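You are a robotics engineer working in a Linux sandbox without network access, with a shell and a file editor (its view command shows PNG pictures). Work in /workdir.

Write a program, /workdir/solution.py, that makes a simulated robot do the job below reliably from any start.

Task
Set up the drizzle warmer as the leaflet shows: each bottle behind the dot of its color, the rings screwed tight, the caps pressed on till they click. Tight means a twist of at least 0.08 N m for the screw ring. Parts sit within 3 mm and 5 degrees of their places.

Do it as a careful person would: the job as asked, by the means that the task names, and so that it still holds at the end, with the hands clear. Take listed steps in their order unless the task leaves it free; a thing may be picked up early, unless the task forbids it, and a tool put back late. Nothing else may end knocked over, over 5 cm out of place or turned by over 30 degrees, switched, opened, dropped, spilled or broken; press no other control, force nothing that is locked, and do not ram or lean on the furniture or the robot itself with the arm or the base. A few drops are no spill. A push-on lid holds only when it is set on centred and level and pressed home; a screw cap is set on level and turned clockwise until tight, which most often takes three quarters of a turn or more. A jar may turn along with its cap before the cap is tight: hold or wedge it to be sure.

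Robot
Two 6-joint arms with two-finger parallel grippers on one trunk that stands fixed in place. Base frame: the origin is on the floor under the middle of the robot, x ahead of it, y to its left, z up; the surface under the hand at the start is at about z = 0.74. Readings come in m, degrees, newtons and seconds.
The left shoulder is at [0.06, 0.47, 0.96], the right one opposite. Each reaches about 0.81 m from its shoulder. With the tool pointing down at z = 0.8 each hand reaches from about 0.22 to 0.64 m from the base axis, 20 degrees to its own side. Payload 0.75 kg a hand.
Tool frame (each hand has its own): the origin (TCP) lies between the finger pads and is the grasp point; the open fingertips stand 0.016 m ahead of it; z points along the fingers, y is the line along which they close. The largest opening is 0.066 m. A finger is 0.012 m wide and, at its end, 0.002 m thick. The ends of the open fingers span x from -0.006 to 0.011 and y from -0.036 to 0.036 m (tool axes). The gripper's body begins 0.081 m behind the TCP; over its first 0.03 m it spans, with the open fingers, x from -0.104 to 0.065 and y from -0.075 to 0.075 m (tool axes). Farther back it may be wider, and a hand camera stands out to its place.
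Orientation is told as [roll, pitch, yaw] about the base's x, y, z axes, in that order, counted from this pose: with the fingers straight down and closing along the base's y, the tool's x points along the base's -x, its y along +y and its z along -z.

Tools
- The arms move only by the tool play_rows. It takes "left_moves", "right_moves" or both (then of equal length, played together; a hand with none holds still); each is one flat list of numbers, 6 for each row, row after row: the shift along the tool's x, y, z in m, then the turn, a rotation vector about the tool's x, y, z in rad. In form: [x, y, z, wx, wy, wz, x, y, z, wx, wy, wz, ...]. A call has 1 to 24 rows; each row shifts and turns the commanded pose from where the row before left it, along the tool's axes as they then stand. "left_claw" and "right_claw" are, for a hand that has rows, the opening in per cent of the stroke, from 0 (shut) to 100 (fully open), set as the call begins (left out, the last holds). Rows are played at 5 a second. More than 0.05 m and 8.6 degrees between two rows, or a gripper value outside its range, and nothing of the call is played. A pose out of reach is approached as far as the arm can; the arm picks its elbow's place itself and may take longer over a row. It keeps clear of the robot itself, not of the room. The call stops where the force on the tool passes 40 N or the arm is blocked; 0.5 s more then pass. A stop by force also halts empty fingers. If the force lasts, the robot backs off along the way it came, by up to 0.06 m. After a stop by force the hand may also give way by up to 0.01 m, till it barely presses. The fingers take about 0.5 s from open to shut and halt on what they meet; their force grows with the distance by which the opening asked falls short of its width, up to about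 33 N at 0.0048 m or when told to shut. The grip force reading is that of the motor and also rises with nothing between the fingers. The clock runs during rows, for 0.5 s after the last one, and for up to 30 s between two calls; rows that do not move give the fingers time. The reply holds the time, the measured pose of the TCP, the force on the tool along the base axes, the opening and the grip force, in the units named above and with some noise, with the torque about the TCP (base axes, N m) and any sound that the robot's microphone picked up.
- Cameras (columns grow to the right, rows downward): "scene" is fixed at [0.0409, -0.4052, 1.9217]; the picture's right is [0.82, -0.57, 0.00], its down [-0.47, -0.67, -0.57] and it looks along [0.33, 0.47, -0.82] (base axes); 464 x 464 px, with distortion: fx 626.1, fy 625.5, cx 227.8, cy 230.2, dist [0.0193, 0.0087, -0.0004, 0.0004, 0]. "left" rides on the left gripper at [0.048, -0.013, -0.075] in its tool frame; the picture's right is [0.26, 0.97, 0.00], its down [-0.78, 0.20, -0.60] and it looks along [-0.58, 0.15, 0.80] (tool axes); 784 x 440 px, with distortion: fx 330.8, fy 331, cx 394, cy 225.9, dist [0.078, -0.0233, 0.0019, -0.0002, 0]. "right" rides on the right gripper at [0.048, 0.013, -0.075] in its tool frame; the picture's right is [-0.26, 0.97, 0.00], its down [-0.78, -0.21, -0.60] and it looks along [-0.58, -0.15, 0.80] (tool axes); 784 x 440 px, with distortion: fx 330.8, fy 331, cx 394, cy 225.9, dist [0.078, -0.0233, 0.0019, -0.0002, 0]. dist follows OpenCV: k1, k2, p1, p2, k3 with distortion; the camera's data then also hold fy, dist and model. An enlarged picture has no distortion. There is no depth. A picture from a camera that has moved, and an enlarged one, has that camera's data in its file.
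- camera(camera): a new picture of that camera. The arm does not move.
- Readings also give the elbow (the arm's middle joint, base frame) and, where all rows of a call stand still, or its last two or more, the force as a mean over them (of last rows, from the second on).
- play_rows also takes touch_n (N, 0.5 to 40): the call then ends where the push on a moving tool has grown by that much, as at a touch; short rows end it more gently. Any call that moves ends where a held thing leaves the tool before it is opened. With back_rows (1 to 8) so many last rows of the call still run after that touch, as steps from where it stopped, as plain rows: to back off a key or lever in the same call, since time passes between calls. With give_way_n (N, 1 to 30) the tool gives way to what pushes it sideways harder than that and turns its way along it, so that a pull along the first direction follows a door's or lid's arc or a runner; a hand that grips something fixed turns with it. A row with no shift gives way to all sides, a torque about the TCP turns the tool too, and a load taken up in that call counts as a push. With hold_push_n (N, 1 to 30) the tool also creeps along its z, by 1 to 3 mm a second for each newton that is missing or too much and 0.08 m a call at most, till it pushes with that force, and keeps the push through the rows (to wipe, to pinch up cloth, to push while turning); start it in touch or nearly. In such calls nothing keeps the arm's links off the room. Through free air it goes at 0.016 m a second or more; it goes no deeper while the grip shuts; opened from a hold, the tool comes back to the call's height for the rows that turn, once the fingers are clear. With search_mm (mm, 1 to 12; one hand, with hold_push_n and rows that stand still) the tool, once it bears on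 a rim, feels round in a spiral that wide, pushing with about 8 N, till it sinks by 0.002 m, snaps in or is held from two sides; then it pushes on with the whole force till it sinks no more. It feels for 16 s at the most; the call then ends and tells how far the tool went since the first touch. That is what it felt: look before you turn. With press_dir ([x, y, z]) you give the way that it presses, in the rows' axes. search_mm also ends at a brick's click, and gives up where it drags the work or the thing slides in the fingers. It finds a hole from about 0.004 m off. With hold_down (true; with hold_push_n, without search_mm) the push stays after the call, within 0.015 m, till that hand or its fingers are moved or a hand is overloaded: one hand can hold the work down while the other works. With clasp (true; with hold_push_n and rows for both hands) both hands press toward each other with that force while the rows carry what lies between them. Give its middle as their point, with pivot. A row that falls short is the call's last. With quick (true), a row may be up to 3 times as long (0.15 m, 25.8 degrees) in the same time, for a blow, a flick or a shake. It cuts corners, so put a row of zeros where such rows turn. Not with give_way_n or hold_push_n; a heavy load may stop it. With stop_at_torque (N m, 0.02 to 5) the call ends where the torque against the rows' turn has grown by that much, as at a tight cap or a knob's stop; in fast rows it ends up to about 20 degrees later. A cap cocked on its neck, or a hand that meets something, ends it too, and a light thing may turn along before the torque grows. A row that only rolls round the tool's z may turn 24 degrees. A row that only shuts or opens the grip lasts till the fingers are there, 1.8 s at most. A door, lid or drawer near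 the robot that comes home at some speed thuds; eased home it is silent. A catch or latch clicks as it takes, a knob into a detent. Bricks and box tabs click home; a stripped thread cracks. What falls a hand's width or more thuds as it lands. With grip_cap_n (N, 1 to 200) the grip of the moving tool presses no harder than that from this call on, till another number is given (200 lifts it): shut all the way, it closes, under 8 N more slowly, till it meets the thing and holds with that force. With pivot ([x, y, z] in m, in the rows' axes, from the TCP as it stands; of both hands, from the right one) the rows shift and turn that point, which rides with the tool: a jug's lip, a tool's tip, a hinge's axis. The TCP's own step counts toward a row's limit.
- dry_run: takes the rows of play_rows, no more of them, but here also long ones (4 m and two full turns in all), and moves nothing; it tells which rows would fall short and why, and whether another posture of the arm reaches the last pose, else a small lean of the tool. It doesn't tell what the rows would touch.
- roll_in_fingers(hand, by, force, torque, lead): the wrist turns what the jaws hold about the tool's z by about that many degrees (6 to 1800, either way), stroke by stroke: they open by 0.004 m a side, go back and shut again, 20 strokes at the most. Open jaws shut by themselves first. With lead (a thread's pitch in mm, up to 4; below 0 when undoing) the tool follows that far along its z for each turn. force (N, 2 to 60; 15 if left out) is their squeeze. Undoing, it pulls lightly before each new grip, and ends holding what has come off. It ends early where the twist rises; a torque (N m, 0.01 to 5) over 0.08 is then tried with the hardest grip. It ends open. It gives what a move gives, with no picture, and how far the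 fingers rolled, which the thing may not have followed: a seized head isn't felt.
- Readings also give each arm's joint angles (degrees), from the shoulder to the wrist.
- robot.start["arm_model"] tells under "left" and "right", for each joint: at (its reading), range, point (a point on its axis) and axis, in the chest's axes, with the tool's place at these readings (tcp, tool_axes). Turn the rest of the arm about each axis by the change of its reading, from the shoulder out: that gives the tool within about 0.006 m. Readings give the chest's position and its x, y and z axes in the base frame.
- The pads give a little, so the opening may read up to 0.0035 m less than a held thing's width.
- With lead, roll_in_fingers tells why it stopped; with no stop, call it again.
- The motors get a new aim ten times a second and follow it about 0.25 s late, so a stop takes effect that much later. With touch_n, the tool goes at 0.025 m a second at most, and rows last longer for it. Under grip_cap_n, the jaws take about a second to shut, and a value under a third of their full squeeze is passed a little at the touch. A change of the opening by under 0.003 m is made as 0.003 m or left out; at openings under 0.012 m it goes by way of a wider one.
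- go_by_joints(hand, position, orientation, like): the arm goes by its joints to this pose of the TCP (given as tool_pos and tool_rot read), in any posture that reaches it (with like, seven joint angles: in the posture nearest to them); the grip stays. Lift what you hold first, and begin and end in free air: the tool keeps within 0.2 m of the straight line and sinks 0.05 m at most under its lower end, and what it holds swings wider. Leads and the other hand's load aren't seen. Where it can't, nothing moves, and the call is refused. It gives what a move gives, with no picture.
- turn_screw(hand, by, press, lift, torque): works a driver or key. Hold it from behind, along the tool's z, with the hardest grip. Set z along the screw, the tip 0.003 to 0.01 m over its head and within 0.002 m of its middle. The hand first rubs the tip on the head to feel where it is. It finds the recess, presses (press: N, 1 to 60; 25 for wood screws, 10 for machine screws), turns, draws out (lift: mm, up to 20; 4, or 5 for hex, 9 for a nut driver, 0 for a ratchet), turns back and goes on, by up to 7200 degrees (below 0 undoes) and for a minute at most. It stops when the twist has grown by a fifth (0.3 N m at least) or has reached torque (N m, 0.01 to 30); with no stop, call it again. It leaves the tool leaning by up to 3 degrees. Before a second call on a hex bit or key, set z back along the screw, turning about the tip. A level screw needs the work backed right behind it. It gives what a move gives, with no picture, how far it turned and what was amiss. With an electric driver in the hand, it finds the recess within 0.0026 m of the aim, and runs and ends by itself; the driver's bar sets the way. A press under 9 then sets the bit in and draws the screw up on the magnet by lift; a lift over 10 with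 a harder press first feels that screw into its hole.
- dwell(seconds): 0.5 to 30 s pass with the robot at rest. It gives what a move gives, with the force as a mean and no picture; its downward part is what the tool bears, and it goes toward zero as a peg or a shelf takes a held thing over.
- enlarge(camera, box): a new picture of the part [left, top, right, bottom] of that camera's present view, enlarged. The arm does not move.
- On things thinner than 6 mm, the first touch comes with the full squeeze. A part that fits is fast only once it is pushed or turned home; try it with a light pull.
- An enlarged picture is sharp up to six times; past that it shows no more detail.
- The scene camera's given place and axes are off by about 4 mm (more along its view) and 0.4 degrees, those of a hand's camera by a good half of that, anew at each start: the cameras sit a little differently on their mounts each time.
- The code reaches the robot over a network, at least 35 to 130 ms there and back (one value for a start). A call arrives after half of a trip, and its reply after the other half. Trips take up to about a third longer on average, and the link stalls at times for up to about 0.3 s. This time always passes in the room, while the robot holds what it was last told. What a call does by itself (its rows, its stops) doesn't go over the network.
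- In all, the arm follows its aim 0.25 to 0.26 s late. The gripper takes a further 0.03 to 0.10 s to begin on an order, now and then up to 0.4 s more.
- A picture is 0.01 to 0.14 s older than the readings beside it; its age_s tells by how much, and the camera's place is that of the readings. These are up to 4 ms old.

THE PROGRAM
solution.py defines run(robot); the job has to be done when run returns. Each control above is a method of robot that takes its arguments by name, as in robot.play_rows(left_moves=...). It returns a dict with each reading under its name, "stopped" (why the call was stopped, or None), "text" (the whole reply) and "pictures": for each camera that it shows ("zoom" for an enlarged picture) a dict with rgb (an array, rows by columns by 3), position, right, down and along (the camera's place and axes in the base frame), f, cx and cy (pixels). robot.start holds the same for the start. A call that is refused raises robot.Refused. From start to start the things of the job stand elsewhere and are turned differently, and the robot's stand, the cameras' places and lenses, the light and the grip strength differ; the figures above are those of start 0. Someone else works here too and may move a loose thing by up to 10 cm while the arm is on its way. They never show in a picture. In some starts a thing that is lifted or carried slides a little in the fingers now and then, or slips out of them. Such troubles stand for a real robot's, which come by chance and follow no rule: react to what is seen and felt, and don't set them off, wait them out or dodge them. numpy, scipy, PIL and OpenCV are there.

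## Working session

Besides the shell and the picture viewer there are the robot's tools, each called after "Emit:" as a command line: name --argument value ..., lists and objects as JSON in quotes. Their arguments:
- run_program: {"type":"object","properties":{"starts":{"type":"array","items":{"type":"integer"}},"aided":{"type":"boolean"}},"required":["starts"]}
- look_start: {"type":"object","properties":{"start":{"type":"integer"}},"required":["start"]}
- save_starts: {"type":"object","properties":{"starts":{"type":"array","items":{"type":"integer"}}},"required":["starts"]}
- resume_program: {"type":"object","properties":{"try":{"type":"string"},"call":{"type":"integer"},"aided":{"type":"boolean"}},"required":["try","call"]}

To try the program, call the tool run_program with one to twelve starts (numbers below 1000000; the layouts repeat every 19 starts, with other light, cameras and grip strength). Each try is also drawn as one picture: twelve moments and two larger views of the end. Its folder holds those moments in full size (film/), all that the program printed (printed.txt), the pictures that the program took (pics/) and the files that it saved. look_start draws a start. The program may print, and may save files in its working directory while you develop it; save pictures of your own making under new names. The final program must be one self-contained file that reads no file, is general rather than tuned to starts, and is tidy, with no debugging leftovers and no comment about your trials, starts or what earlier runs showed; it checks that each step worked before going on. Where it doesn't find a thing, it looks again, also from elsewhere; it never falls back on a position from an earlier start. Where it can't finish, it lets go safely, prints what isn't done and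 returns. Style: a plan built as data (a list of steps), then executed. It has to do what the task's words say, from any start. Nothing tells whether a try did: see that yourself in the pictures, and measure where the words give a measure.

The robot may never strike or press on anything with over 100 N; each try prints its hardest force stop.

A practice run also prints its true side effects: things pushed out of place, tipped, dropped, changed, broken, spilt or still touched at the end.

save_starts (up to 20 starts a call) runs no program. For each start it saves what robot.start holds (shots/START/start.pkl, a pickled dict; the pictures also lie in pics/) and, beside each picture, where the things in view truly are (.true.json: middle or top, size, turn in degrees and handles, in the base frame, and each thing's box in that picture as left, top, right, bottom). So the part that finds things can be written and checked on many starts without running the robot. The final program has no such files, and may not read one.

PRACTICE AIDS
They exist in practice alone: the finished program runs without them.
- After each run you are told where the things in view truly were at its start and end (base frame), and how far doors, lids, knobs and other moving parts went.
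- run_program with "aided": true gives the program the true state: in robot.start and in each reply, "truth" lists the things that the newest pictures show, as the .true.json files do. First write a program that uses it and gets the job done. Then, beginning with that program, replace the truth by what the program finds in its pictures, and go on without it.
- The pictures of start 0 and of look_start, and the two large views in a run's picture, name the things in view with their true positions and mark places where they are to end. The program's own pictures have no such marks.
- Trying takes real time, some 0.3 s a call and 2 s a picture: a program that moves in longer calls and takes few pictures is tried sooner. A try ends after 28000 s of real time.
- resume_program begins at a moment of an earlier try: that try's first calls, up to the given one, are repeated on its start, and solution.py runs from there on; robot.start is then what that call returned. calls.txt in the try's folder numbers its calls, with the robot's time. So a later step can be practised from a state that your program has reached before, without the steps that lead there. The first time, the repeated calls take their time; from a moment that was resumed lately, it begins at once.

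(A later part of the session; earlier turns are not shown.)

```bash
cd /workdir && cat src/60_world.py src/65_handling.py
```

```text
# ---------------------------------------------------------------------------------------------
# The work place: what is where, and moving about in it
# ---------------------------------------------------------------------------------------------

# Tool poses (x, y, z; yaw, tilt, lean in degrees) that show the whole table and exercise all joints.
SURVEY = {
    "left": [(0.26, 0.12, 1.08, -90, -20, 20), (0.30, 0.26, 1.00, -30, -20, 0), (0.26, 0.26, 1.04, 0, -10, -10),
             (0.30, 0.44, 1.00, -10, -10, -20), (0.44, 0.34, 1.04, 10, -20, 0), (0.48, 0.08, 1.08, 70, -10, -20),
             (0.48, 0.32, 1.04, 90, -20, -20), (0.50, 0.46, 1.04, 100, -10, 10), (0.32, 0.54, 1.00, 10, -10, 10),
             (0.56, 0.57, 1.08, -90, -20, 0), (0.60, 0.38, 1.05, -120, -20, 0), (0.56, 0.20, 1.08, -150, -20, 20),
             (0.48, 0.18, 1.08, -150, -20, 0), (0.26, 0.57, 1.00, -90, -10, 0)],
    "right": [(0.54, -0.30, 1.06, 110, 10, 0), (0.48, -0.24, 1.04, 140, -10, 10), (0.48, -0.12, 1.04, 160, -20, 0),
              (0.38, -0.22, 1.08, 100, -10, -10), (0.26, -0.20, 1.00, 80, 0, 0), (0.36, -0.08, 1.00, 40, 0, -15),
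              (0.26, 0.02, 1.00, 0, -10, 10), (0.44, -0.06, 1.08, -50, -20, 20)]}
PARKING = np.array([0.22, 0, 0.1])
CLUTTER_HEIGHT = 48
WALL_GAP = 0.03
SEEN = 0.62


def colour_at(views, point, radius):
    """Median log colour of a level disc, relative to the table's tint."""
    disc = point + lattice(*[(-0.6, -0.2, 0.2, 0.6)] * 2, [0]) * radius / MM
    colours = []
    for view in best_views(views, point, 4):
        u, v = np.clip(np.rint(view.project(disc)), 0, view.size - 1).astype(int).T
        colours.append(np.median(log_colours(view)[v, u], axis=0) - view.arm.table_tint)
    return np.median(colours, axis=0) if colours else np.zeros(3)


class World:
    def __init__(self, robot):
        self.arms = [Arm(robot, side) for side in SURVEY]
        self.things, self.wall = [], np.inf
        self.clutter, self.table = np.zeros(AREA.shape, np.uint16), np.ones(AREA.shape, bool)

    def all(self, name):
        return [thing for thing in self.things if thing.kind.name == name]

    def terrain(self, without=(), arm=None, more=()):
        """What is in the way; for an arm, that includes the other one unless it is parked."""
        heights = self.clutter.copy()
        for other in self.arms:
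            if arm not in (None, other) and not other.parked:
                points, pads = arm_points(other, other.here[None], other.opening)
                for point, pad, row, column in zip(points[0], pads + 0.025, *AREA.cells(points[0])):
                    cv2.circle(heights, (int(column), int(row)), int(pad / AREA.cell), 1000, -1)
        held = [other.load.thing for other in self.arms if other.load]
        return Terrain(heights, [thing for thing in (*self.things, *more) if not thing.lost and thing not in (*without, *held)], self.wall)

    # -- moving about

    def way(self, arm, goal):
        """Tool poses that lead up, across and down to a goal, no higher than need be."""
        terrain, start = self.terrain(arm=arm), arm.here
        for detour, height in itertools.product((0, 0.12, 0.2), np.arange(min(start[2, 3], goal[2, 3]), 1.15, 0.02)):
            up, over = (shifted(pose, Z * max(height - pose[2, 3], 0)) for pose in (start, goal))
            aside = [shifted(pose, -Y * max(pose[1, 3] + detour - self.wall, 0)) for pose in (up, over)]
            stops = [arm.within_reach(pose) for pose in (up, *aside, over)]
            postures = np.array([arm.readings_for(pose) for pose in stops])
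            sweep = np.vstack([np.linspace(a, b, int(abs(b - a).max() / (4 * DEG)) + (4 if norm(b - a) else 1))
                               for a, b in zip(postures, postures[1:])])
            if terrain.passable(arm, np.array([arm.tool_pose(q, arm.errors) for q in sweep])):
                return stops
        raise Setback(f"the {arm.side} arm finds no free way")

    def travel(self, arm, goal):
        for other in self.arms:
            if other is not arm and not other.load:
                self.park(other)
        self.carry_on(arm, goal)

    def carry_on(self, arm, goal):
        goal = arm.within_reach(goal)
        up, *across = self.way(arm, goal)
        arm.parked = False
        if up[2, 3] > arm.here[2, 3] + 4 * MM:
            arm.move(up)
        for last, stop in zip([up] + across, across):
            if norm(difference(stop, last)) > 1e-6 and not arm.go(arm.readings_for(stop)):
                raise Setback(f"the {arm.side} arm was stopped on its way: {arm.reply['stopped']}")
        if goal[2, 3] < across[-1][2, 3] - 4 * MM:
            arm.move(goal)

    def park(self, arm):
        if not arm.parked:
            if arm.here[2, 3] < 1.0:
                arm.move(arm.within_reach(shifted(arm.here, Z * (1.0 - arm.here[2, 3]))))
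            parking = hand_pose(arm.shoulder + PARKING, 0)
            if arm.here[1, 3] > self.wall - 0.15:
                arm.go(arm.readings_for(arm.within_reach(shifted(arm.here, Y * (self.wall - 0.15 - arm.here[1, 3])))))
            arm.go(arm.readings_for(parking))
            arm.parked = True

    # -- taking stock

    def photograph(self):
        views = []
        for arm in self.arms[::-1]:
            self.park(arm)
        for arm in self.arms:
            arm.grip(STROKE)
            arm.parked = False
            for x, y, z, yaw, tilt, lean in SURVEY[arm.side]:
                arm.jump(arm.joints(frame((x, y, z), turn(Z * yaw * DEG) @ turn(X * lean * DEG) @ turn(-Y * tilt * DEG) @ DOWN)))
                views.append(arm.look())
            self.park(arm)
        return views

    def take_stock(self, views):
        """Calibrates the arms on the views and finds the kit in them."""
        for arm in self.arms:
            arm.finger_sights = []
            arm.sight_fingers([view for view in views if view.arm is arm][:8])
        for gate, slack in ((8 * DEG, 20), (0.5 * DEG, 2)):
            points, sightings = feature_tracks(views, gate)
            adjust_bundle(self.arms, views, points, sightings, slack=slack)
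        for arm in self.arms:
            arm.table_tint = table_tint([view for view in views if view.arm is arm])
        self.things = []
        self.find_kinds(Search(views, AREA), ("warmer", "cover", "liner", "stand", "bottle", "ring"))
        marked = [thing for thing in self.things if len(thing.kind.marks) and thing.support > thing.kind.sure]
        marks, mark_sightings = landmark_tracks(marked, views)
        everything, heights = np.vstack([points, marks]), [TABLE + m[2] for thing in marked for m in thing.kind.marks]
        misses = adjust_bundle(self.arms, views, everything,
                               np.vstack([sightings, mark_sightings + [0, len(points), 0, 0, 0]]), heights, slack=3)
        for thing in self.things:
            thing.pose[2, 3] = TABLE
            thing.pose = Fit(thing.kind.shape, thing.pose, best_views(views, thing.middle, 6), on_table(thing, 3)).pose
        self.find_kinds(self.search_table(views), ("cap", "thermometer", "nozzle"))
        firm = np.bincount(sightings[:, 1].astype(int), misses[:len(sightings)] > 1.5) == 0
        self.map_clutter(views, everything[:len(points)][firm])

    def find_kinds(self, search, names):
        for kind in (KINDS[name] for name in names):
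            self.things += search.find(kind, self.things, kind.count, kind.rests[:2 if kind.name == "cap" else 1])

    def search_table(self, views):
        """A search of the whole table that leaves out bulky things which are no part of the kit."""
        search = Search(views, AREA)
        taken = np.any([AREA.under(thing, 12 * MM) for thing in self.things], axis=0)
        search.rule_out(AREA.grown(AREA.grown((search.bare < 0.3) & ~taken, -28 * MM), 36 * MM))
        return search

    def map_clutter(self, views, points):
        """Finds the table's edges and whatever else stands on it; tall things are taken as slopes."""
        bare, seen = bare_map(views, AREA, self.things)
        clear = AREA.grown(AREA.grown((bare > 0.8) & (seen > 0.1), -15 * MM), 15 * MM)
        rows, columns = (np.nonzero(clear.mean(axis) > 0.12)[0] for axis in (1, 0))
        self.table = np.zeros(AREA.shape, bool)
        self.table[:rows.max(), columns.min():] = True
        self.wall = AREA.floor[rows.max(), 0, 1] + WALL_GAP
        foreign = (bare < 0.3) & (seen > 0.1) & AREA.grown(self.table, -8 * MM)
        blobs, count = ndimage.label(AREA.grown(AREA.grown(foreign, -12 * MM), 14 * MM))
        self.clutter = (ndimage.binary_fill_holes(blobs) * CLUTTER_HEIGHT).astype(np.uint16)
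        high = points[points[:, 2] > TABLE + 0.025]
        for label in range(1, count + 1):
            own = high[blobs[AREA.cells(high)] == label]
            if len(own) > 15 and np.percentile(own[:, 2], 80) > TABLE + CLUTTER_HEIGHT * MM:
                weights = np.ones(len(own))
                for _ in range(8):
                    plane = np.linalg.lstsq(np.c_[own[:, :2], np.ones(len(own))] * weights[:, None], own[:, 2] * weights)[0]
                    weights = 1 / np.hypot(own[:, :2] @ plane[:2] + plane[2] - own[:, 2], 5 * MM)
                cells = AREA.grown(blobs == label, 6 * MM)
                self.clutter[cells] = np.clip((AREA.floor[cells][:, :2] @ plane[:2] + plane[2] - TABLE) / MM + 12, 12, 290)

    def match_colours(self, views):
        """Gives every bottle the slot behind the dot that is most like the dot on its top."""
        bottles, warmer = self.all("bottle"), self.all("warmer")[0]
        dots = np.array([colour_at(views, apply(warmer.pose, np.array([x, DOT_Y, 50]) * MM), DOT_RADIUS * MM) for x in SLOT_X])
        tops = np.array([colour_at(views, apply(bottle.pose, Z * BOTTLE.height), 4 * MM) for bottle in bottles])
        gaps = np.linalg.norm((tops - tops.mean(0))[:, None] - (dots - dots.mean(0)), axis=2)
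        for bottle, slot in zip(bottles, min(itertools.permutations(range(4)), key=lambda p: gaps[range(4), p].sum())):
            bottle.slot = slot

    # -- looking closer

    def examine(self, point, radius, count=3, arms=None):
        """Views of the surroundings of a point, from directions as different as can be reached."""
        best = None
        for arm in arms or [arm for arm in self.arms if not arm.load]:
            terrain = self.terrain(arm=arm if arms else None)
            turns = np.array([hand_pose(np.zeros(3), yaw * DEG, tilt * DEG)
                              for yaw in range(0, 360, 15) for tilt in (-18, -3, 12, 27)] * 3)
            spans = np.repeat([0.14 + radius, 0.2 + radius, 0.28 + radius], len(turns) // 3)
            cameras = turns @ arm.mount
            rays = cameras[:, :3, 2]
            poses = turns.copy()
            poses[:, :3, 3] = point - rays * spans[:, None] - cameras[:, :3, 3]
            costs = strain(arm, poses) + 12 * spans + 4 * np.maximum(0.7 + rays[:, 2], 0)
            fine = np.isfinite(costs)
            if fine.any():
                sight = point - rays[fine, None] * np.linspace(0.045, 0.2, 20)[:, None]
                costs[fine] += np.where(terrain.room(arm, poses[fine], STROKE) > 13 * MM, 0, np.inf)
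                costs[fine] += 4 * (terrain.gaps(sight).min(1) < 5 * MM)
            chosen, total = [], 0.0
            for _ in range(count):
                apart = np.arccos(np.clip((rays @ rays[chosen].T).max(1, initial=0), -1, 1))
                worth = 6 * np.minimum(apart, 1) - costs
                chosen.append(worth.argmax())
                total += worth.max()
            if np.isfinite(total) and (best is None or total > best[0]):
                best = (total, arm, sorted(poses[chosen], key=lambda pose: arm.joints(pose)[5]))
        if best is None:
            raise Setback("no camera can be brought near enough")
        _, arm, poses = best
        views = []
        for pose in poses:
            self.travel(arm, pose)
            if arm.opening < STROKE - 3 * MM:
                arm.grip(STROKE)
            views.append(arm.look(point, radius))
        return views

    def inspect(self, thing, point):
        """Looks for a thing close round a point; notes its pose and returns True if it is there."""
        shape = thing.kind.shape
        radius = max(shape.radius, shape.height / 2) + 18 * MM
        views = self.examine(np.r_[point[:2], TABLE + shape.height / 3], radius, 4)
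        grid = Grid(point - radius, point + radius, AREA.cell if radius > 0.05 else 0.7 * MM)
        found = Search(views, grid).find(thing.kind, self.others(thing), 1)
        if not found or found[0].support < SEEN * thing.kind.sure + 0.05:
            return False
        self.relocate(thing, found[0].pose)
        thing.support = 1.0
        return True

    def others(self, thing):
        return [other for other in self.things if other is not thing and not other.lost
                and not (other.placed and thing.kind.name == "warmer")]

    def relocate(self, thing, pose):
        """Notes a thing's new pose; what is set up in the warmer goes along with it."""
        if thing.kind.name == "warmer":
            for other in self.things:
                if other.placed:
                    other.pose = pose @ inverse(thing.pose) @ other.pose
        thing.pose, thing.lost = pose, False

    def find_again(self, thing):
        """Looks for a thing where it was, then round about, then all over the table."""
        last, kind = thing.middle, thing.kind
        thing.lost = True
        if self.inspect(thing, last):
            return
        reach = 0.12 + max(kind.shape.radius, kind.shape.height / 2)
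        for wide in (False, True):
            if wide:
                search = self.search_table(self.photograph())
            else:
                views = self.examine(np.r_[last[:2], TABLE], 0.13, 5)
                search = Search(views, Grid(last - reach, last + reach, AREA.cell))
            for guess in search.find(kind, self.others(thing), 3):
                if guess.support > SEEN * kind.sure and self.inspect(thing, guess.middle):
                    return
        raise Setback(f"a {kind.name} is nowhere to be seen")

    def free_spots(self, thing, count=16):
        """Places with room to set a thing down, those that both arms reach well first."""
        need = max(thing.kind.shape.radius, thing.kind.shape.height / 2 * (thing.kind.name == "thermometer")) + 18 * MM
        spots = AREA.floor[AREA.grown(self.table, -need)][::7]
        room = ~AREA.grown(self.terrain([thing]).layers[..., 0] > 0, need)
        spots = spots[room[AREA.cells(spots)]]
        middle = np.c_[np.full(len(spots), 0.34), np.clip(spots[:, 1], -0.02, 0.06)]
        chosen = []
        spots = spots[np.argsort(np.linalg.norm((spots[:, :2] - middle) * [1, 0.6], axis=1))]
        while len(spots) and len(chosen) < count:
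            chosen.append(spots[0])
            spots = spots[np.linalg.norm(spots - spots[0], axis=1) > 0.06]
        return chosen

    def stations(self, thing, any_way=False):
        """Choices for every place and way in which a thing may be set down in between."""
        kind, terrain = thing.kind, self.terrain([thing])
        standing = [rest for rest in kind.rests if rest[2, 2] > 0.9]
        lying = [rest for rest in kind.rests if abs(rest[2, 2]) < 0.9 and (any_way or thing.pose[2, 2] < 0.9)]
        yaws = np.arange(0, 2 * np.pi, 30 * DEG)
        upright_yaws = yaws[:6] if kind.shape.radius > 0.1 else yaws[:1]
        rests = [flat(0, 0, 0, yaw) @ rest for some, turns in ((standing, upright_yaws), (lying, yaws))
                 for rest in some for yaw in turns]
        return [Choices(self.arms, kind, shifted(rest, spot), terrain, 0.04)
                for spot in self.free_spots(thing) for rest in rests]

    def best_move(self, things, seat, rise, bearers=()):
        """The cheapest first move that brings one of some like things toward a seat."""
        kind = things[0].kind
        finish = Choices(self.arms, kind, seat, self.terrain([*things, *bearers]), rise)
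        starts = [Choices(self.arms, kind, thing.pose, self.terrain([thing]), 0.05) for thing in things]
        moves = [route(self.arms, thing, start, finish) for thing, start in zip(things, starts)]
        least = 3 * finish.cost.min() + HOP_COST
        if min(move.cost for move in moves) > least:
            easiest = int(np.argmin([start.cost.min() + 3 * lean_of(thing.pose) for thing, start in zip(things, starts)]))
            moves.append(route(self.arms, things[easiest], starts[easiest], finish, self.stations(things[easiest])))
        return min(moves, key=lambda move: move.cost)

    def clearing_move(self, thing, later):
        """The move that brings a thing to the front, if the things `later` would get in the way of it."""
        now = Choices(self.arms, thing.kind, thing.pose, self.terrain([thing]), 0.05)
        then = Choices(self.arms, thing.kind, thing.pose, self.terrain([thing, *self.all("bottle")], more=later), 0.05)
        if then.cost.min() > now.cost.min() + HOP_COST / 2:
            stations = self.stations(thing)
            return route(self.arms, thing, now, min(stations, key=lambda s: s.cost[0].min()), stations, False)


# ---------------------------------------------------------------------------------------------
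# Taking parts up and setting them down
# ---------------------------------------------------------------------------------------------

MOST_HOPS = 6


class Load:
    """A part between an arm's fingers; `hold` is its pose in the tool's frame."""

    def __init__(self, thing, hold, opening):
        self.thing, self.hold, self.opening = thing, hold, opening

    @property
    def points(self):
        surface = self.thing.kind.shape.surface
        return apply(self.hold, surface[::len(surface) // 150 + 1])

    def tool_for(self, pose):
        return pose @ inverse(self.hold)

    def follow(self, arm):
        self.thing.pose = arm.here @ self.hold
        if arm.opening < 0.3 * self.opening:
            arm.load, self.thing.lost = None, True
            raise Setback(f"the {self.thing.kind.name} slipped out of the fingers")


def clearing_height(thing, tool):
    """How far the tool has to rise for its fingertips to be well above a thing."""
    return max(thing.points[:, 2].max() + 10 * MM - apply(tool, FINGERTIP)[2], 18 * MM)


def take(world, move):
    """Goes to a part, looks whether it is still there, and picks it up."""
    arm, thing, hold, kind = move.arm, move.thing, move.hold, move.thing.kind
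    rise = clearing_height(thing, thing.pose @ hold.tool)
    arm.grip(opening_for(hold.grip.width))
    world.travel(arm, shifted(thing.pose @ hold.tool, Z * (rise + 18 * MM)))
    fit = Fit(kind.shape, thing.pose, [arm.look(thing.points, 8 * MM)], on_table(thing, 2.5),
              solids_round(thing, world.others(thing)))
    if fit.support < SEEN * kind.sure:
        thing.lost = True
        raise Setback(f"the {kind.name} is not where it was")
    thing.pose = fit.pose
    grasp = thing.pose @ hold.tool
    top = shifted(grasp, Z * rise)
    arm.settle(shifted(top, -Z * 6 * MM), shifted(top, Z * 8 * MM), FINGERTIP, 1.2 * MM)
    arm.drop(grasp, top)
    if arm.miss(grasp, FINGERTIP)[2] < -1.5 * MM:
        arm.lower(grasp, FINGERTIP)
    if norm(arm.miss(grasp, FINGERTIP)) > 3.5 * MM:
        thing.lost = True
        raise Setback(f"the fingers did not get down beside the {kind.name}")
    arm.grip(0, rows=4)
    if not -4.5 * MM < arm.opening - hold.grip.width < 2 * MM:
        thing.lost = True
        raise Setback(f"the fingers did not close on the {kind.name}")
    offset = arm.miss(grasp, FINGERTIP) @ arm.here[:3, :3] * [1, 0, 1]
    arm.load = Load(thing, shifted(inverse(move.final.tool), offset), arm.opening)
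    arm.lift(20 * MM)


def check_hold(arm, view=None):
    """Finds out how the part sits between the fingers; it may have slid."""
    load, shape = arm.load, arm.load.thing.kind.shape
    pose, view = load.thing.pose, view or arm.look(load.thing.points, 6 * MM)
    lever = pose[:3, 3] - apply(arm.here, FINGERTIP - 4 * MM * Z)
    spin = min(0.1 / shape.radius, 3)
    fits = []
    for slide in (1, 4):
        fits.append(Fit(shape, pose, [view], freedoms((slide, 0.3, slide), (0.3 * spin, slide * spin, 0.3 * spin),
                                                     arm.here[:3, :3], lever)))
        if fits[0].support > load.thing.kind.sure:
            break
    fit = fits[-1] if fits[-1].support > fits[0].support + 0.05 else fits[0]
    if fit.support < SEEN * load.thing.kind.sure:
        raise Setback(f"the {load.thing.kind.name} cannot be made out between the fingers")
    load.hold, load.thing.pose = inverse(arm.here) @ fit.pose, fit.pose


def let_go(arm):
    thing, opening = arm.load.thing, arm.load.opening
    arm.rest()
    arm.load = None
    arm.grip(opening_for(opening + 2 * MM), rows=2)
    arm.lift(clearing_height(thing, arm.here) + 18 * MM)


def set_down(world, arm, target, station):
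    """Puts the held part on the table."""
    load = arm.load
    world.travel(arm, shifted(load.tool_for(target), Z * 25 * MM))
    try:
        check_hold(arm)
    except Setback:
        target = shifted(target, Z * 2 * MM)
    else:
        target = shifted(target, Z * (TABLE - apply(target, load.thing.kind.shape.surface)[:, 2].min()))
    goal = load.tool_for(target)
    top = shifted(goal, Z * 16 * MM)
    arm.settle(shifted(goal, Z * 4 * MM), top, FINGERTIP, 1.5 * MM)
    arm.drop(shifted(goal, -Z * MM), top)
    let_go(arm)
    load.thing.pose = station


def bring(world, things, seat, rise, bearers=()):
    """Gets one of some like parts into a hand that can put it on a seat; returns that arm."""
    for _ in range(MOST_HOPS):
        for thing in things:
            if thing.lost:
                world.find_again(thing)
        move = world.best_move(things, seat, rise, bearers)
        if not np.isfinite(move.cost):
            raise Setback(f"no way is open to bring a {move.thing.kind.name} to its place")
        take(world, move)
        if move.station is None:
            return move.arm
        set_down(world, move.arm, move.target, move.station)
        things = [move.thing]
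    raise Setback(f"the {things[0].kind.name} does not come to lie as it should")


def free_hands(world):
    """After a setback: sets down whatever is held and draws both hands back."""
    for arm in world.arms:
        if not arm.load and not arm.parked:
            arm.rest()
            arm.grip(opening_for(arm.opening), rows=2)
            arm.lift(40 * MM)
    for arm in world.arms:
        if arm.load:
            arm.lift(50 * MM)
            thing, hold = arm.load.thing, arm.load.hold
            likest = np.argmax(np.einsum("nij,ji->n", thing.kind.tools[:, :3, :3], hold[:3, :3])
                               - abs(thing.kind.widths - arm.opening) / (10 * MM))
            choice = world.arms.index(arm), (thing.kind.families == likest).any(1).argmax()
            station = min(world.stations(thing, True), key=lambda s: s.cost[choice] + lean_of(s.pose))
            final = thing.kind.holds[station.hold[choice]]
            arm.load.hold = hold @ flat(0, 0, 0, thing.kind.holds[likest].facing - final.facing)
            set_down(world, arm, station.pose, station.pose)
```

```bash
cd /workdir && cat src/70_job.py src/90_run.py exp/x_dbg.py
```

```text
# ---------------------------------------------------------------------------------------------
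# The steps of the job
# ---------------------------------------------------------------------------------------------

# Heights of the parts' feet: on the warmer, above the table; on a bottle, above the bottle's foot.
WARMER_TOP, LINER_SEAT, COVER_SEAT, BOTTLE_SEAT, PROBE_SEAT = np.array([50, 16, 53.5, 20, 20]) * MM
NOZZLE_SEAT, RING_START, RING_SEAT, CAP_SEAT = np.array([102, 98.8, 93, 126.7]) * MM
LINER_TOP, NECK_TOP, NOZZLE_TOP = LINER_SEAT + 46 * MM, BOTTLE.height, NOZZLE_SEAT + NOZZLE.height
NECK, SPOUT = Shape(*BOTTLE.lofts[1:]), Shape(*NOZZLE.lofts[1:])
MOUTH = Shape(Loft([(20, 8), (50, 8)], at=PROBE_HOLE), WARMER.lofts[2])
TRIES = 5
# Where to aim, in mm along and across the hand, when an insertion has missed.
FEELING_ROUND = np.array([(0, 0), (0, 0), (1.2, 0), (-1.2, 0), (0, 1.2)]) * MM
RING_GRIP, TIGHT = 15, 0.11


def raised(pose, height):
    return pose @ frame(Z * height)


def hover(world, arm, pose):
    """Holds the part above a pose, so that the camera sees past it to what lies there."""
    tool = arm.load.tool_for(pose)
    step = -tool[:3, :3] @ [18 * MM, 0, 30 * MM]
    world.travel(arm, shifted(tool, np.r_[step[:2], max(step[2], 28 * MM)]))


def tip_in(arm, rim, half, tilts, way, push, deep, end):
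    """Brings a boxy part into (way 1) or over (way -1) a rim: one corner first, then the rest.

    `rim` is the part's pose with its foot level with the rim; the other arguments are in mm and degrees.
    """
    load, sides = arm.load, np.sign((arm.shoulder - rim[:3, 3]) @ rim[:3, :2])
    corner = np.r_[sides * half, 0] * MM
    pitch, roll = rim[:3, 1] * sides[0] * tilts[0] * DEG, -rim[:3, 0] * sides[1] * tilts[1] * DEG

    def tool(spin, toward_corner, height):
        step = np.r_[sides * way * toward_corner, height] * MM
        return load.tool_for(shifted(swung(rim, apply(rim, corner), spin), rim[:3, :3] @ step))

    top = tool(pitch + roll, -3, 16)
    arm.settle(tool(pitch + roll, -3, 3), top, apply(load.hold, corner), MM)
    arm.drop(tool(pitch + roll, -3, -deep), top)
    arm.through([tool(spin, np.array(push), -deep) for spin in (pitch + roll, roll, np.zeros(3))])
    arm.through([tool(np.zeros(3), 0, -end)], 4 * MM)


def set_on(arm, pose, deep, attempt):
    """Lowers a round part onto a pose and `deep` beyond it."""
    forward = -unit(arm.here[:3, 0] * [1, 1, 0])
    goal = shifted(arm.load.tool_for(pose), FEELING_ROUND[attempt] @ [forward, np.cross(Z, forward)])
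    top = shifted(goal, Z * 14 * MM)
    arm.settle(shifted(goal, Z * 3 * MM), top, arm.load.hold[:3, 3])
    arm.drop(shifted(goal, -Z * deep), top)


def short_of(arm, seat):
    """How far the held part is above its seat."""
    return arm.load.thing.pose[2, 3] - seat[2, 3]


class Job:
    def __init__(self, robot):
        self.world = World(robot)
        self.stacks = [{} for _ in SLOT_X]

    def one(self, name):
        thing = self.world.all(name)[0]
        if thing.lost:
            self.world.find_again(thing)
        return thing

    def loose(self, name):
        return [thing for thing in self.world.all(name) if not thing.placed]

    def solids(self, but=()):
        """What may hide some of the warmer and its contents."""
        held = [arm.load.thing for arm in self.world.arms if arm.load]
        return [thing.solid for thing in self.world.things
                if (thing.placed or thing in held) and thing.kind.name != "liner" and thing not in but]

    def finish(self, arm, seat, slot=None):
        """Lets go of a part that has reached its seat."""
        thing = arm.load.thing
        let_go(arm)
        thing.pose, thing.placed = seat, True
        if slot is not None:
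            self.stacks[slot][thing.kind.name] = thing
        return thing

    # -- looking

    def survey(self):
        world = self.world
        views = world.photograph()
        world.take_stock(views)
        for kind in KINDS.values():
            world.things += [Thing(kind, flat(0.4, 0.2, TABLE), 0) for _ in range(kind.count - len(world.all(kind.name)))]
        world.things = [thing for thing in world.things if len(thing.kind.holds) or thing.kind.name == "warmer"
                        or thing.support > thing.kind.sure]
        for thing in sorted(world.things, key=lambda thing: -thing.support):
            if thing.support < thing.kind.sure:
                world.find_again(thing)
        world.match_colours(views)

    def sight_warmer(self, views):
        warmer = self.one("warmer")
        fit = Fit(WARMER, warmer.pose, views, on_table(warmer, 1.5), self.solids())
        if fit.support < SEEN * warmer.kind.sure:
            warmer.lost = True
            raise Setback("the warmer is not where it was")
        self.world.relocate(warmer, fit.pose)
        return fit.pose

    def sight_cover(self, views):
        cover = self.one("cover")
        fit = Fit(COVER, cover.pose, views, freedoms((1.5, 1.5, 0.3), (0, 0, 0.5)), self.solids([cover]))
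        if fit.support < SEEN * cover.kind.sure:
            self.one("warmer").lost = True
            raise Setback("the cover is not where it was")
        cover.pose = fit.pose

    def sight_top(self, slot, view):
        """Finds the top of a bottle, or of the nozzle on it, and returns the bottle's pose."""
        stack = self.stacks[slot]
        own = stack.get("nozzle", stack["bottle"])
        shape = SPOUT if "ring" in stack else NOZZLE if "nozzle" in stack else NECK
        fit = Fit(shape, own.pose, [view], freedoms((1.5, 1.5, 0.2)), self.solids([own, stack["bottle"]]))
        if fit.support < SEEN * own.kind.sure:
            self.one("warmer").lost = True
            raise Setback(f"the top of bottle {slot + 1} is not where it was")
        step = (fit.pose - own.pose)[:3, 3] * [1, 1, 0]
        for thing in stack.values():
            thing.pose = shifted(thing.pose, step)
        return stack["bottle"].pose

    def aim_at_top(self, arm, slot, level):
        """Looks at the held part and the bottle's top in one picture; returns the bottle's pose."""
        over = raised(self.stacks[slot]["bottle"].pose, level)
        hover(self.world, arm, over)
        view = arm.look(np.vstack([arm.load.thing.points, over[:3, 3] - Z * 15 * MM]), 16 * MM)
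        check_hold(arm, view)
        return self.sight_top(slot, view)

    def height_of(self, arm, thing, slot):
        """Looks how far a part on a bottle stands above where it is thought to be, and how it leans."""
        view = arm.look(thing.points, 14 * MM)
        fit = Fit(thing.kind.shape, thing.pose, [view], freedoms((0.7, 0.7, 3), (2, 2, 0)), self.solids([thing]))
        return fit.pose[2, 3] - thing.pose[2, 3], lean_of(fit.pose), fit.support

    # -- liner, cover and bottles

    def put_liner(self):
        world = self.world
        arm = bring(world, world.all("liner"), raised(self.one("warmer").pose, LINER_SEAT + 12 * MM), 0.04)
        for _ in range(TRIES):
            rim = raised(self.one("warmer").pose, WARMER_TOP)
            world.travel(arm, shifted(arm.load.tool_for(rim), Z * 0.03 + unit((arm.shoulder - rim[:3, 3]) * [1, 0, 0]) * 0.04))
            view = arm.look()
            check_hold(arm, view)
            warmer = self.sight_warmer([view])
            tip_in(arm, raised(warmer, WARMER_TOP), (115, 25), (2.5, 10), 1, (1.2, 2), 5, 12)
            seat = raised(warmer, LINER_SEAT)
            tips = apply(arm.load.tool_for(seat), [FINGERTIP + side * Y * STROKE / 2 for side in (1, -1)])
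            early = max(TABLE + WARMER_TOP + 2 * MM - tips[:, 2].min(), 0)
            arm.lower(arm.load.tool_for(raised(seat, early or -2 * MM)), arm.load.hold[:3, 3], 6 * MM, 8 * MM)
            if short_of(arm, seat) < early + 2.5 * MM:
                self.finish(arm, seat)
                return
            arm.lift(0.05)
        raise Setback("the liner does not go into the well")

    def put_cover(self):
        world = self.world
        arm = bring(world, world.all("cover"), raised(self.one("warmer").pose, COVER_SEAT), 0.03, world.all("liner"))
        for _ in range(TRIES):
            world.travel(arm, shifted(arm.load.tool_for(raised(self.one("warmer").pose, LINER_TOP)), Z * 0.04))
            view = arm.look()
            check_hold(arm, view)
            warmer = self.sight_warmer([view])
            tip_in(arm, raised(warmer, LINER_TOP), (116, 26), (2, 9), -1, (1.2, 2), 5, 7)
            seat = raised(warmer, COVER_SEAT)
            arm.lower(arm.load.tool_for(raised(seat, -4 * MM)), arm.load.hold[:3, 3], 6 * MM, 8 * MM)
            check_hold(arm)
            if short_of(arm, seat) < 2 * MM and lean_of(arm.load.thing.pose) < 1.5 * DEG:
                self.finish(arm, seat)
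                return
            arm.lift(0.03)
        raise Setback("the cover does not go onto the liner")

    def bottle_seat(self, slot):
        return self.one("cover").pose @ flat(SLOT_X[slot] * MM, 0, BOTTLE_SEAT - COVER_SEAT)

    def clear_parts(self):
        """Brings forward the small parts that could not be reached once the bottles stand in the warmer."""
        world = self.world
        later = [Thing(KINDS[name], raised(self.bottle_seat(slot), level)) for slot in range(len(SLOT_X))
                 for name, level in (("bottle", 0), ("ring", RING_SEAT), ("cap", CAP_SEAT))]
        for name in ("nozzle", "ring", "cap", "thermometer"):
            for thing in self.loose(name):
                if thing.lost:
                    world.find_again(thing)
                move = world.clearing_move(thing, later)
                if move and np.isfinite(move.cost):
                    take(world, move)
                    set_down(world, move.arm, move.target, move.station)

    def put_bottle(self, slot):
        world = self.world
        self.one("warmer")
        bottles = [bottle for bottle in world.all("bottle") if bottle.slot == slot]
        arm = bring(world, bottles, self.bottle_seat(slot), 0.06)
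        depth = COVER_SEAT + COVER.height - BOTTLE_SEAT
        for _ in range(TRIES):
            hover(world, arm, raised(self.bottle_seat(slot), depth))
            check_hold(arm)
            self.sight_cover([arm.look()])
            seat = self.bottle_seat(slot)
            tip_in(arm, raised(seat, depth), (18, 18), (7, 7), 1, (1.5, 1.5), 4, 12)
            arm.lower(arm.load.tool_for(raised(seat, -2 * MM)), arm.load.hold[:3, 3], 6 * MM, 10 * MM)
            if short_of(arm, seat) < 2.5 * MM:
                self.finish(arm, seat, slot)
                return
            arm.lift(0.03)
        raise Setback(f"bottle {slot + 1} does not go into its hole")

    # -- nozzles, rings and caps

    def bring_to_bottle(self, name, slot, level):
        self.one("warmer")
        stack = self.stacks[slot]
        return bring(self.world, self.loose(name), raised(stack["bottle"].pose, level), 0.045, list(stack.values()))

    def put_nozzle(self, slot):
        arm = self.bring_to_bottle("nozzle", slot, NOZZLE_SEAT)
        for attempt in range(TRIES):
            bottle = self.aim_at_top(arm, slot, NECK_TOP)
            seat = raised(bottle, NOZZLE_SEAT)
            set_on(arm, raised(bottle, NECK_TOP), 7 * MM, attempt)
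            if short_of(arm, seat) < 4 * MM:
                arm.slide(-Z * 4 * MM)
            if short_of(arm, seat) < 2.5 * MM:
                nozzle = self.finish(arm, seat, slot)
                self.height_of(arm, nozzle, slot)
                return
            arm.lift(0.02)
        raise Setback(f"no nozzle goes onto bottle {slot + 1}")

    def put_ring(self, slot):
        stack = self.stacks[slot]
        if "ring" not in stack:
            self.lay_ring(slot)
        self.screw_ring(slot)
        self.square_bottle(slot)

    def lay_ring(self, slot):
        arm = self.bring_to_bottle("ring", slot, RING_START)
        for attempt in range(TRIES):
            bottle = self.aim_at_top(arm, slot, NOZZLE_TOP)
            seat = raised(bottle, RING_START)
            set_on(arm, raised(bottle, NOZZLE_TOP), 28 * MM, attempt)
            arm.lower(arm.load.tool_for(raised(seat, -2 * MM)), arm.load.hold[:3, 3], 4 * MM, 3 * MM)
            if short_of(arm, seat) < 2.5 * MM:
                self.finish(arm, seat, slot)
                return
            arm.lift(0.045)
        raise Setback(f"no ring goes onto bottle {slot + 1}")

    def swing(self, slot):
        """Tool poses round a bottle's ring, in clockwise order, at the least pitch that leaves room to turn."""
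        arm, stack = self.world.arms[0], self.stacks[slot]
        centre = apply(stack["bottle"].pose, Z * (RING_SEAT + 7 * MM))
        terrain = self.world.terrain(list(stack.values()))
        yaws = heading(centre - arm.shoulder) - np.arange(-150, 151, 5) * DEG
        options = []
        for pitch in np.arange(0, 46, PITCH_STEP) * DEG:
            poses = np.array([hand_pose(centre, yaw, pitch) for yaw in yaws])
            poses = poses @ frame(-(FINGERTIP - 4 * MM * Z) if pitch else -(FINGERTIP - 5 * MM * Z) * Z)
            runs, _ = ndimage.label(pose_costs(arm, poses, opening_for(2 * RING.radius), terrain, 0.02) < 6 + 3 * pitch)
            if runs.any():
                longest = poses[runs == np.bincount(runs[runs > 0]).argmax()]
                options.append((min(len(longest), 24) - pitch / DEG / 3, longest))
        if not options:
            raise Setback(f"the hand cannot turn round bottle {slot + 1}")
        return max(options, key=lambda option: option[0])[1]

    def reach_ring(self, slot, share):
        """Brings the open fingers down round a ring, at some share of the swing; returns the swing from there."""
        arm = self.world.arms[0]
        arm.grip(opening_for(2 * RING.radius))
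        poses = self.swing(slot)
        first = int(share * len(poses))
        self.world.travel(arm, shifted(poses[first], Z * 0.07))
        before = self.stacks[slot]["bottle"].pose
        step = (self.sight_top(slot, arm.look(self.stacks[slot]["nozzle"].points, 14 * MM)) - before)[:3, 3]
        poses = [shifted(pose, step) for pose in poses[first:]]
        arm.settle(poses[0], shifted(poses[0], Z * 0.015), FINGERTIP, 0.8 * MM)
        return poses

    def turn_through(self, poses, **options):
        """Turns the hand round a ring; returns the twist that its last joint then holds."""
        arm = self.world.arms[0]
        if poses[0][2, 2] < -0.999:
            spins = [wrap(yaw_of(a) - yaw_of(b)) for a, b in zip([arm.aim, *poses], poses)]
            arm.play([arm.aim @ flat(0, 0, 0, spin) for spin in np.cumsum(spins)], **options)
        else:
            arm.follow([arm.readings_for(pose) for pose in poses], **options)
        return abs(np.array(arm.reply[f"{arm.side}_wrist_torque"]) @ arm.here[:3, 2])

    def screw_ring(self, slot):
        """Turns the ring stroke by stroke until it resists, and looks whether it has run down its thread."""
        arm, ring = self.world.arms[0], self.stacks[slot]["ring"]
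        poses = self.reach_ring(slot, 0)
        self.turn_through(poses[1:4])
        idle, turned, tight = self.turn_through(poses[2::-1]), 0.0, False
        while not tight and turned < 1800 * DEG:
            arm.grip(0, RING_GRIP, rows=6)
            if abs(arm.opening - 2 * RING.radius) > 4 * MM:
                raise Setback(f"the fingers did not close on the ring of bottle {slot + 1}")
            for part in np.array_split(np.array(poses[1:]), -(-len(poses) // 20)):
                before = yaw_of(arm.here)
                tight = self.turn_through(part, stop_at_torque=TIGHT + 0.02) > idle + TIGHT
                turned += wrap(before - yaw_of(arm.here))
                if tight or arm.reply["stopped"]:
                    break
            at = int(np.argmin([abs(wrap(yaw_of(pose) - yaw_of(arm.here))) for pose in poses]))
            if tight:
                self.turn_through([swung(arm.here, ring.middle, Z * 7 * DEG)])
            arm.rest()
            arm.grip(opening_for(2 * RING.radius), rows=2)
            if not tight:
                self.turn_through(poses[at::-1])
        arm.lift(0.065)
        ring.pose = raised(self.stacks[slot]["bottle"].pose, RING_SEAT)
        self.height_of(arm, ring, slot)
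        if not tight:
            raise Setback(f"the ring of bottle {slot + 1} does not come tight")

    def square_bottle(self, slot):
        pass

    def put_cap(self, slot):
        arm = self.bring_to_bottle("cap", slot, CAP_SEAT)
        for attempt in range(TRIES):
            bottle = self.aim_at_top(arm, slot, NOZZLE_TOP)
            seat = raised(bottle, CAP_SEAT)
            set_on(arm, raised(bottle, NOZZLE_TOP), 5 * MM, attempt)
            if short_of(arm, raised(bottle, NOZZLE_TOP)) < -2 * MM:
                self.press_cap(arm, arm.load.tool_for(seat))
                cap = self.finish(arm, seat, slot)
                self.height_of(arm, cap, slot)
                return
            arm.lift(0.02)
        raise Setback(f"no cap goes onto bottle {slot + 1}")

    def press_cap(self, arm, goal):
        """Presses straight down, harder and harder, until the cap clicks."""
        for _ in range(12):
            miss = difference(goal, arm.here)
            aim = nudged(arm.aim, np.r_[0.7 * miss[:2], -3 * MM, 0.5 * miss[3:]])
            if not arm.play([aim]) or "heard" in arm.reply["text"]:
                break
        return "heard" in arm.reply["text"]

    # -- thermometer

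    def put_thermometer(self):
        world = self.world
        hole = flat(PROBE_HOLE[0] * MM, PROBE_HOLE[1] * MM, 0)
        arm = bring(world, world.all("thermometer"), raised(self.one("warmer").pose @ hole, PROBE_SEAT), 0.045)
        helper, load = next(other for other in world.arms if other is not arm), arm.load
        for attempt in range(TRIES):
            mouth = raised(self.one("warmer").pose @ hole, WARMER_TOP)
            world.travel(arm, load.tool_for(raised(mouth, 14 * MM)))
            views = world.examine(mouth[:3, 3] + Z * 0.04, 0.06, 2, [helper])
            world.park(helper)
            lever = load.thing.pose[:3, 3] - apply(arm.here, FINGERTIP)
            fit = Fit(PROBE, load.thing.pose, views, freedoms((2, 1.5, 2), (1.5, 4, 1.5), arm.here[:3, :3], lever))
            if fit.support < SEEN * load.thing.kind.sure:
                raise Setback("the thermometer cannot be made out between the fingers")
            load.hold = inverse(arm.here) @ fit.pose
            warmer = Fit(MOUTH, self.sight_warmer(views), views, freedoms((1, 1, 0.2)), self.solids()).pose
            mouth, seat = raised(warmer @ hole, WARMER_TOP), raised(warmer @ hole, PROBE_SEAT)
            set_on(arm, mouth, 6 * MM, attempt)
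            if short_of(arm, mouth) < -3.5 * MM:
                arm.lower(load.tool_for(raised(seat, -20 * MM)), load.hold[:3, 3], 5 * MM, 6 * MM)
                self.finish(arm, load.thing.pose)
                return
            arm.lift(0.015)
        raise Setback("the thermometer does not go into its hole")


# ---------------------------------------------------------------------------------------------
# The plan, in the leaflet's order
# ---------------------------------------------------------------------------------------------

Step = collections.namedtuple("Step", "title action arguments", defaults=[()])
SLOTS = range(len(SLOT_X))
PLAN = [
    Step("look over the table", Job.survey),
    Step("liner into the well", Job.put_liner),
    Step("cover onto the liner", Job.put_cover),
    Step("hemmed-in parts to the front", Job.clear_parts),
    *[Step(f"bottle behind dot {slot + 1}", Job.put_bottle, (slot,)) for slot in SLOTS],
    *[Step(f"nozzle onto bottle {slot + 1}", Job.put_nozzle, (slot,)) for slot in SLOTS],
    *[Step(f"ring screwed tight on bottle {slot + 1}", Job.put_ring, (slot,)) for slot in SLOTS],
    *[Step(f"cap pressed onto bottle {slot + 1}", Job.put_cap, (slot,)) for slot in SLOTS],
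    Step("thermometer into its hole", Job.put_thermometer),
]
ATTEMPTS = 6


def attempt(job, step):
    """Tries a step once; after a setback the hands are freed for whatever comes next."""
    try:
        step.action(job, *step.arguments)
        return True
    except Setback as setback:
        print(f"{step.title}: {setback}")
    for _ in range(3):
        try:
            free_hands(job.world)
            break
        except Setback as setback:
            print(f"freeing the hands: {setback}")
    return False


def run(robot):
    """Works off the plan. Like steps may wait for each other, but the next sort waits for them all."""
    job, undone = Job(robot), list(PLAN)
    for _, steps in itertools.groupby(PLAN, key=lambda step: step.action):
        steps = list(steps)
        for step in steps * ATTEMPTS:
            if step in undone and attempt(job, step):
                undone.remove(step)
        if any(step in undone for step in steps):
            break
    for arm in job.world.arms:
        job.world.park(arm)
    print("Not done: " + "; ".join(step.title for step in undone) if undone else "The warmer is set up.")


# ======== development diagnostics (not part of the final program) ========
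import pickle, time, traceback
np.set_printoptions(precision=1,suppress=True,linewidth=220,floatmode='fixed',sign=' ')
class D: n=0;calls=0;truth={};job=None;pics=0;step='';heard=[];robot=None;clock=0
def _draw(fit,label):
    for o in fit.outlines[:2]:
        im=o.view.rgb.copy();gap,clear=o.nearest_edges(3);near=np.hypot(.7,.1*MM*o.view.scale(fit.pose[:3,3]))
        for s,g,c in zip(o.spots,gap,clear): cv2.circle(im,tuple((s*8).round().astype(int).tolist()),10,(0,255,0) if abs(g)<1.5*near and c>.4 else (255,0,0),-1,cv2.LINE_AA,3)
        cv2.putText(im,'%d %s %.2f'%(D.n,label,fit.support),(4,20),0,.7,(255,255,0),2)
        cv2.imwrite('f%03d_%s%s.jpg'%(D.n,label,'' if o is fit.outlines[0] else '_b'),im[...,::-1],[1,85])
_Fit=Fit
class Fit(_Fit):
    def __init__(self,shape,pose,views,freedom,others=(),coarse=True):
        import sys;who=sys._getframe(1).f_code.co_name;_Fit.__init__(self,shape,pose,views,freedom,others,coarse)
        if who in('find','landmark_tracks','take_stock','sight_fingers','<listcomp>'): return
        D.n+=1;name=[k for k,v in globals().items() if v is shape][0].lower();d=difference(self.pose,pose)
        print('    f%d %s %s sup %.2f sh %.2f d'%(D.n,who,name,self.support,self.share),d[:3]/MM,d[3:]/DEG);_draw(self,who+'_'+name)
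        if self.support<.5 or D.keep: pickle.dump(dict(name=name,pose=pose,freedom=freedom,views=[{k:x for k,x in v.__dict__.items() if k not in('arm','cache')} for v in views],others=[([k for k,v in globals().items() if v is s][0],p) for s,p in others]),open('f%03d.pkl'%D.n,'wb'))
D.keep=False
def _wrap(owner,name,after):
    f=owner[name] if isinstance(owner,dict) else getattr(owner,name)
    def g(*a,**k):
        r=f(*a,**k);after(r,*a,**k);return r
    owner.__setitem__(name,g) if isinstance(owner,dict) else setattr(owner,name,g)
def _force(a): return np.array(a.reply[a.side+'_wrist_force'])
def _read(r,a,reply):
    if reply is a.robot.start: return
    D.calls+=1;D.clock=reply['clock'];extra=[l for l in reply['text'].split('\n') if 'heard' in l]
    if reply['stopped'] or extra: print('    !',D.calls,a.side,reply['stopped'] or '',*extra)
    for t in reply.get('truth',[]):
        pass
_wrap(Arm,'read',_read)
_wrap(Arm,'settle',lambda r,a,pose,top,point=np.zeros(3),tolerance=.6*MM:norm(a.miss(pose,point))>tolerance and print('    settle left',a.miss(pose,point)/MM))
_wrap(Arm,'lower',lambda r,a,pose,point=np.zeros(3),*x,**k:print('    lower miss',a.miss(pose,point)/MM,'F',_force(a)))
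_take=take
def take(w,m):
    print('  take',m.thing.kind.name,m.arm.side,m.thing.middle/MM,'lean %.0f pitch %.0f'%(lean_of(m.thing.pose)/DEG,m.hold.pitch/DEG),'*'*(m.hold.grip.cost>0),'cost %.1f'%m.cost,'->',m.station[:3,3]/MM if m.station is not None else 'seat','call',D.calls)
    _take(w,m);print('    took %.1f'%(m.arm.opening/MM),'off',(m.arm.load.hold-inverse(m.final.tool))[:3,3]/MM)
_wrap(globals(),'set_on',lambda r,a,pose,deep,att:print('    set_on',(a.load.thing.pose-pose)[:3,3]/MM,'F',_force(a)))
_wrap(globals(),'tip_in',lambda r,a,rim,*x:print('    tip_in',difference(a.load.thing.pose,rim)[:3]/MM,difference(a.load.thing.pose,rim)[3:]/DEG,'F',_force(a)))
_wrap(Job,'turn_through',lambda r,j,poses,**k:print('    turn %d%s tq %.2f yaw %.0f'%(len(poses),'s'*len(k),r,yaw_of(j.world.arms[0].here)/DEG),j.world.arms[0].miss(poses[-1],FINGERTIP)/MM,_force(j.world.arms[0])))
_wrap(Job,'press_cap',lambda r,j,a,goal:print('    pressed',r,a.miss(goal,FINGERTIP)/MM,'over',(a.here-a.aim)[:3,3]/MM,_force(a)))
_wrap(World,'inspect',lambda r,w,t,p:print('  inspect',t.kind.name,p/MM,r,t.middle/MM,'lean %.0f'%(lean_of(t.pose)/DEG)))
_wrap(World,'take_stock',lambda r,w,v:print('  stock',' '.join('%s%d'%(t.kind.name[:3],t.support*100) for t in w.things),'wall %.3f'%w.wall))
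_wrap(Search,'find',lambda r,s,k,*a:s.grid is not AREA and print('    find',k.name,[(round(t.support,2),round(lean_of(t.pose)/DEG)) for t in r]))
_attempt=attempt
def _save(job,name):
    names={id(t):i for i,t in enumerate(job.world.things)}
    pickle.dump(dict(arms=[{k:v for k,v in a.__dict__.items() if k not in('robot','lens','reply','load')} for a in job.world.arms],things=[dict(t.__dict__,kind=t.kind.name) for t in job.world.things],
        world={k:getattr(job.world,k) for k in('wall','clutter','table')},stacks=[{k:names[id(t)] for k,t in s.items()} for s in job.stacks],n=D.n),open(name,'wb'))
def attempt(job,step):
    k=PLAN.index(step);print('== %d'%k,step.title,'call',D.robot.n,'t %.0f'%D.clock);_save(job,'state_%d.pkl'%D.robot.n)
    return _attempt(job,step)
class Counter:
    def __init__(s,r): s.r=r;s.n=0;s.start=r.start;s.Refused=r.Refused
    def __getattr__(s,k):
        f=getattr(s.r,k)
        def g(**a):
            s.n+=1
            try: r=f(**a)
            except s.Refused as e: print('    REFUSED',k,str(e)[:200]);raise
            return r
        return g
_run=run
def run(robot):
    D.robot=Counter(robot);t=time.time()
    try: _run(D.robot)
    except Exception: traceback.print_exc()
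    print('calls',D.robot.n,'clock',D.clock,'real %.0f'%(time.time()-t))
```

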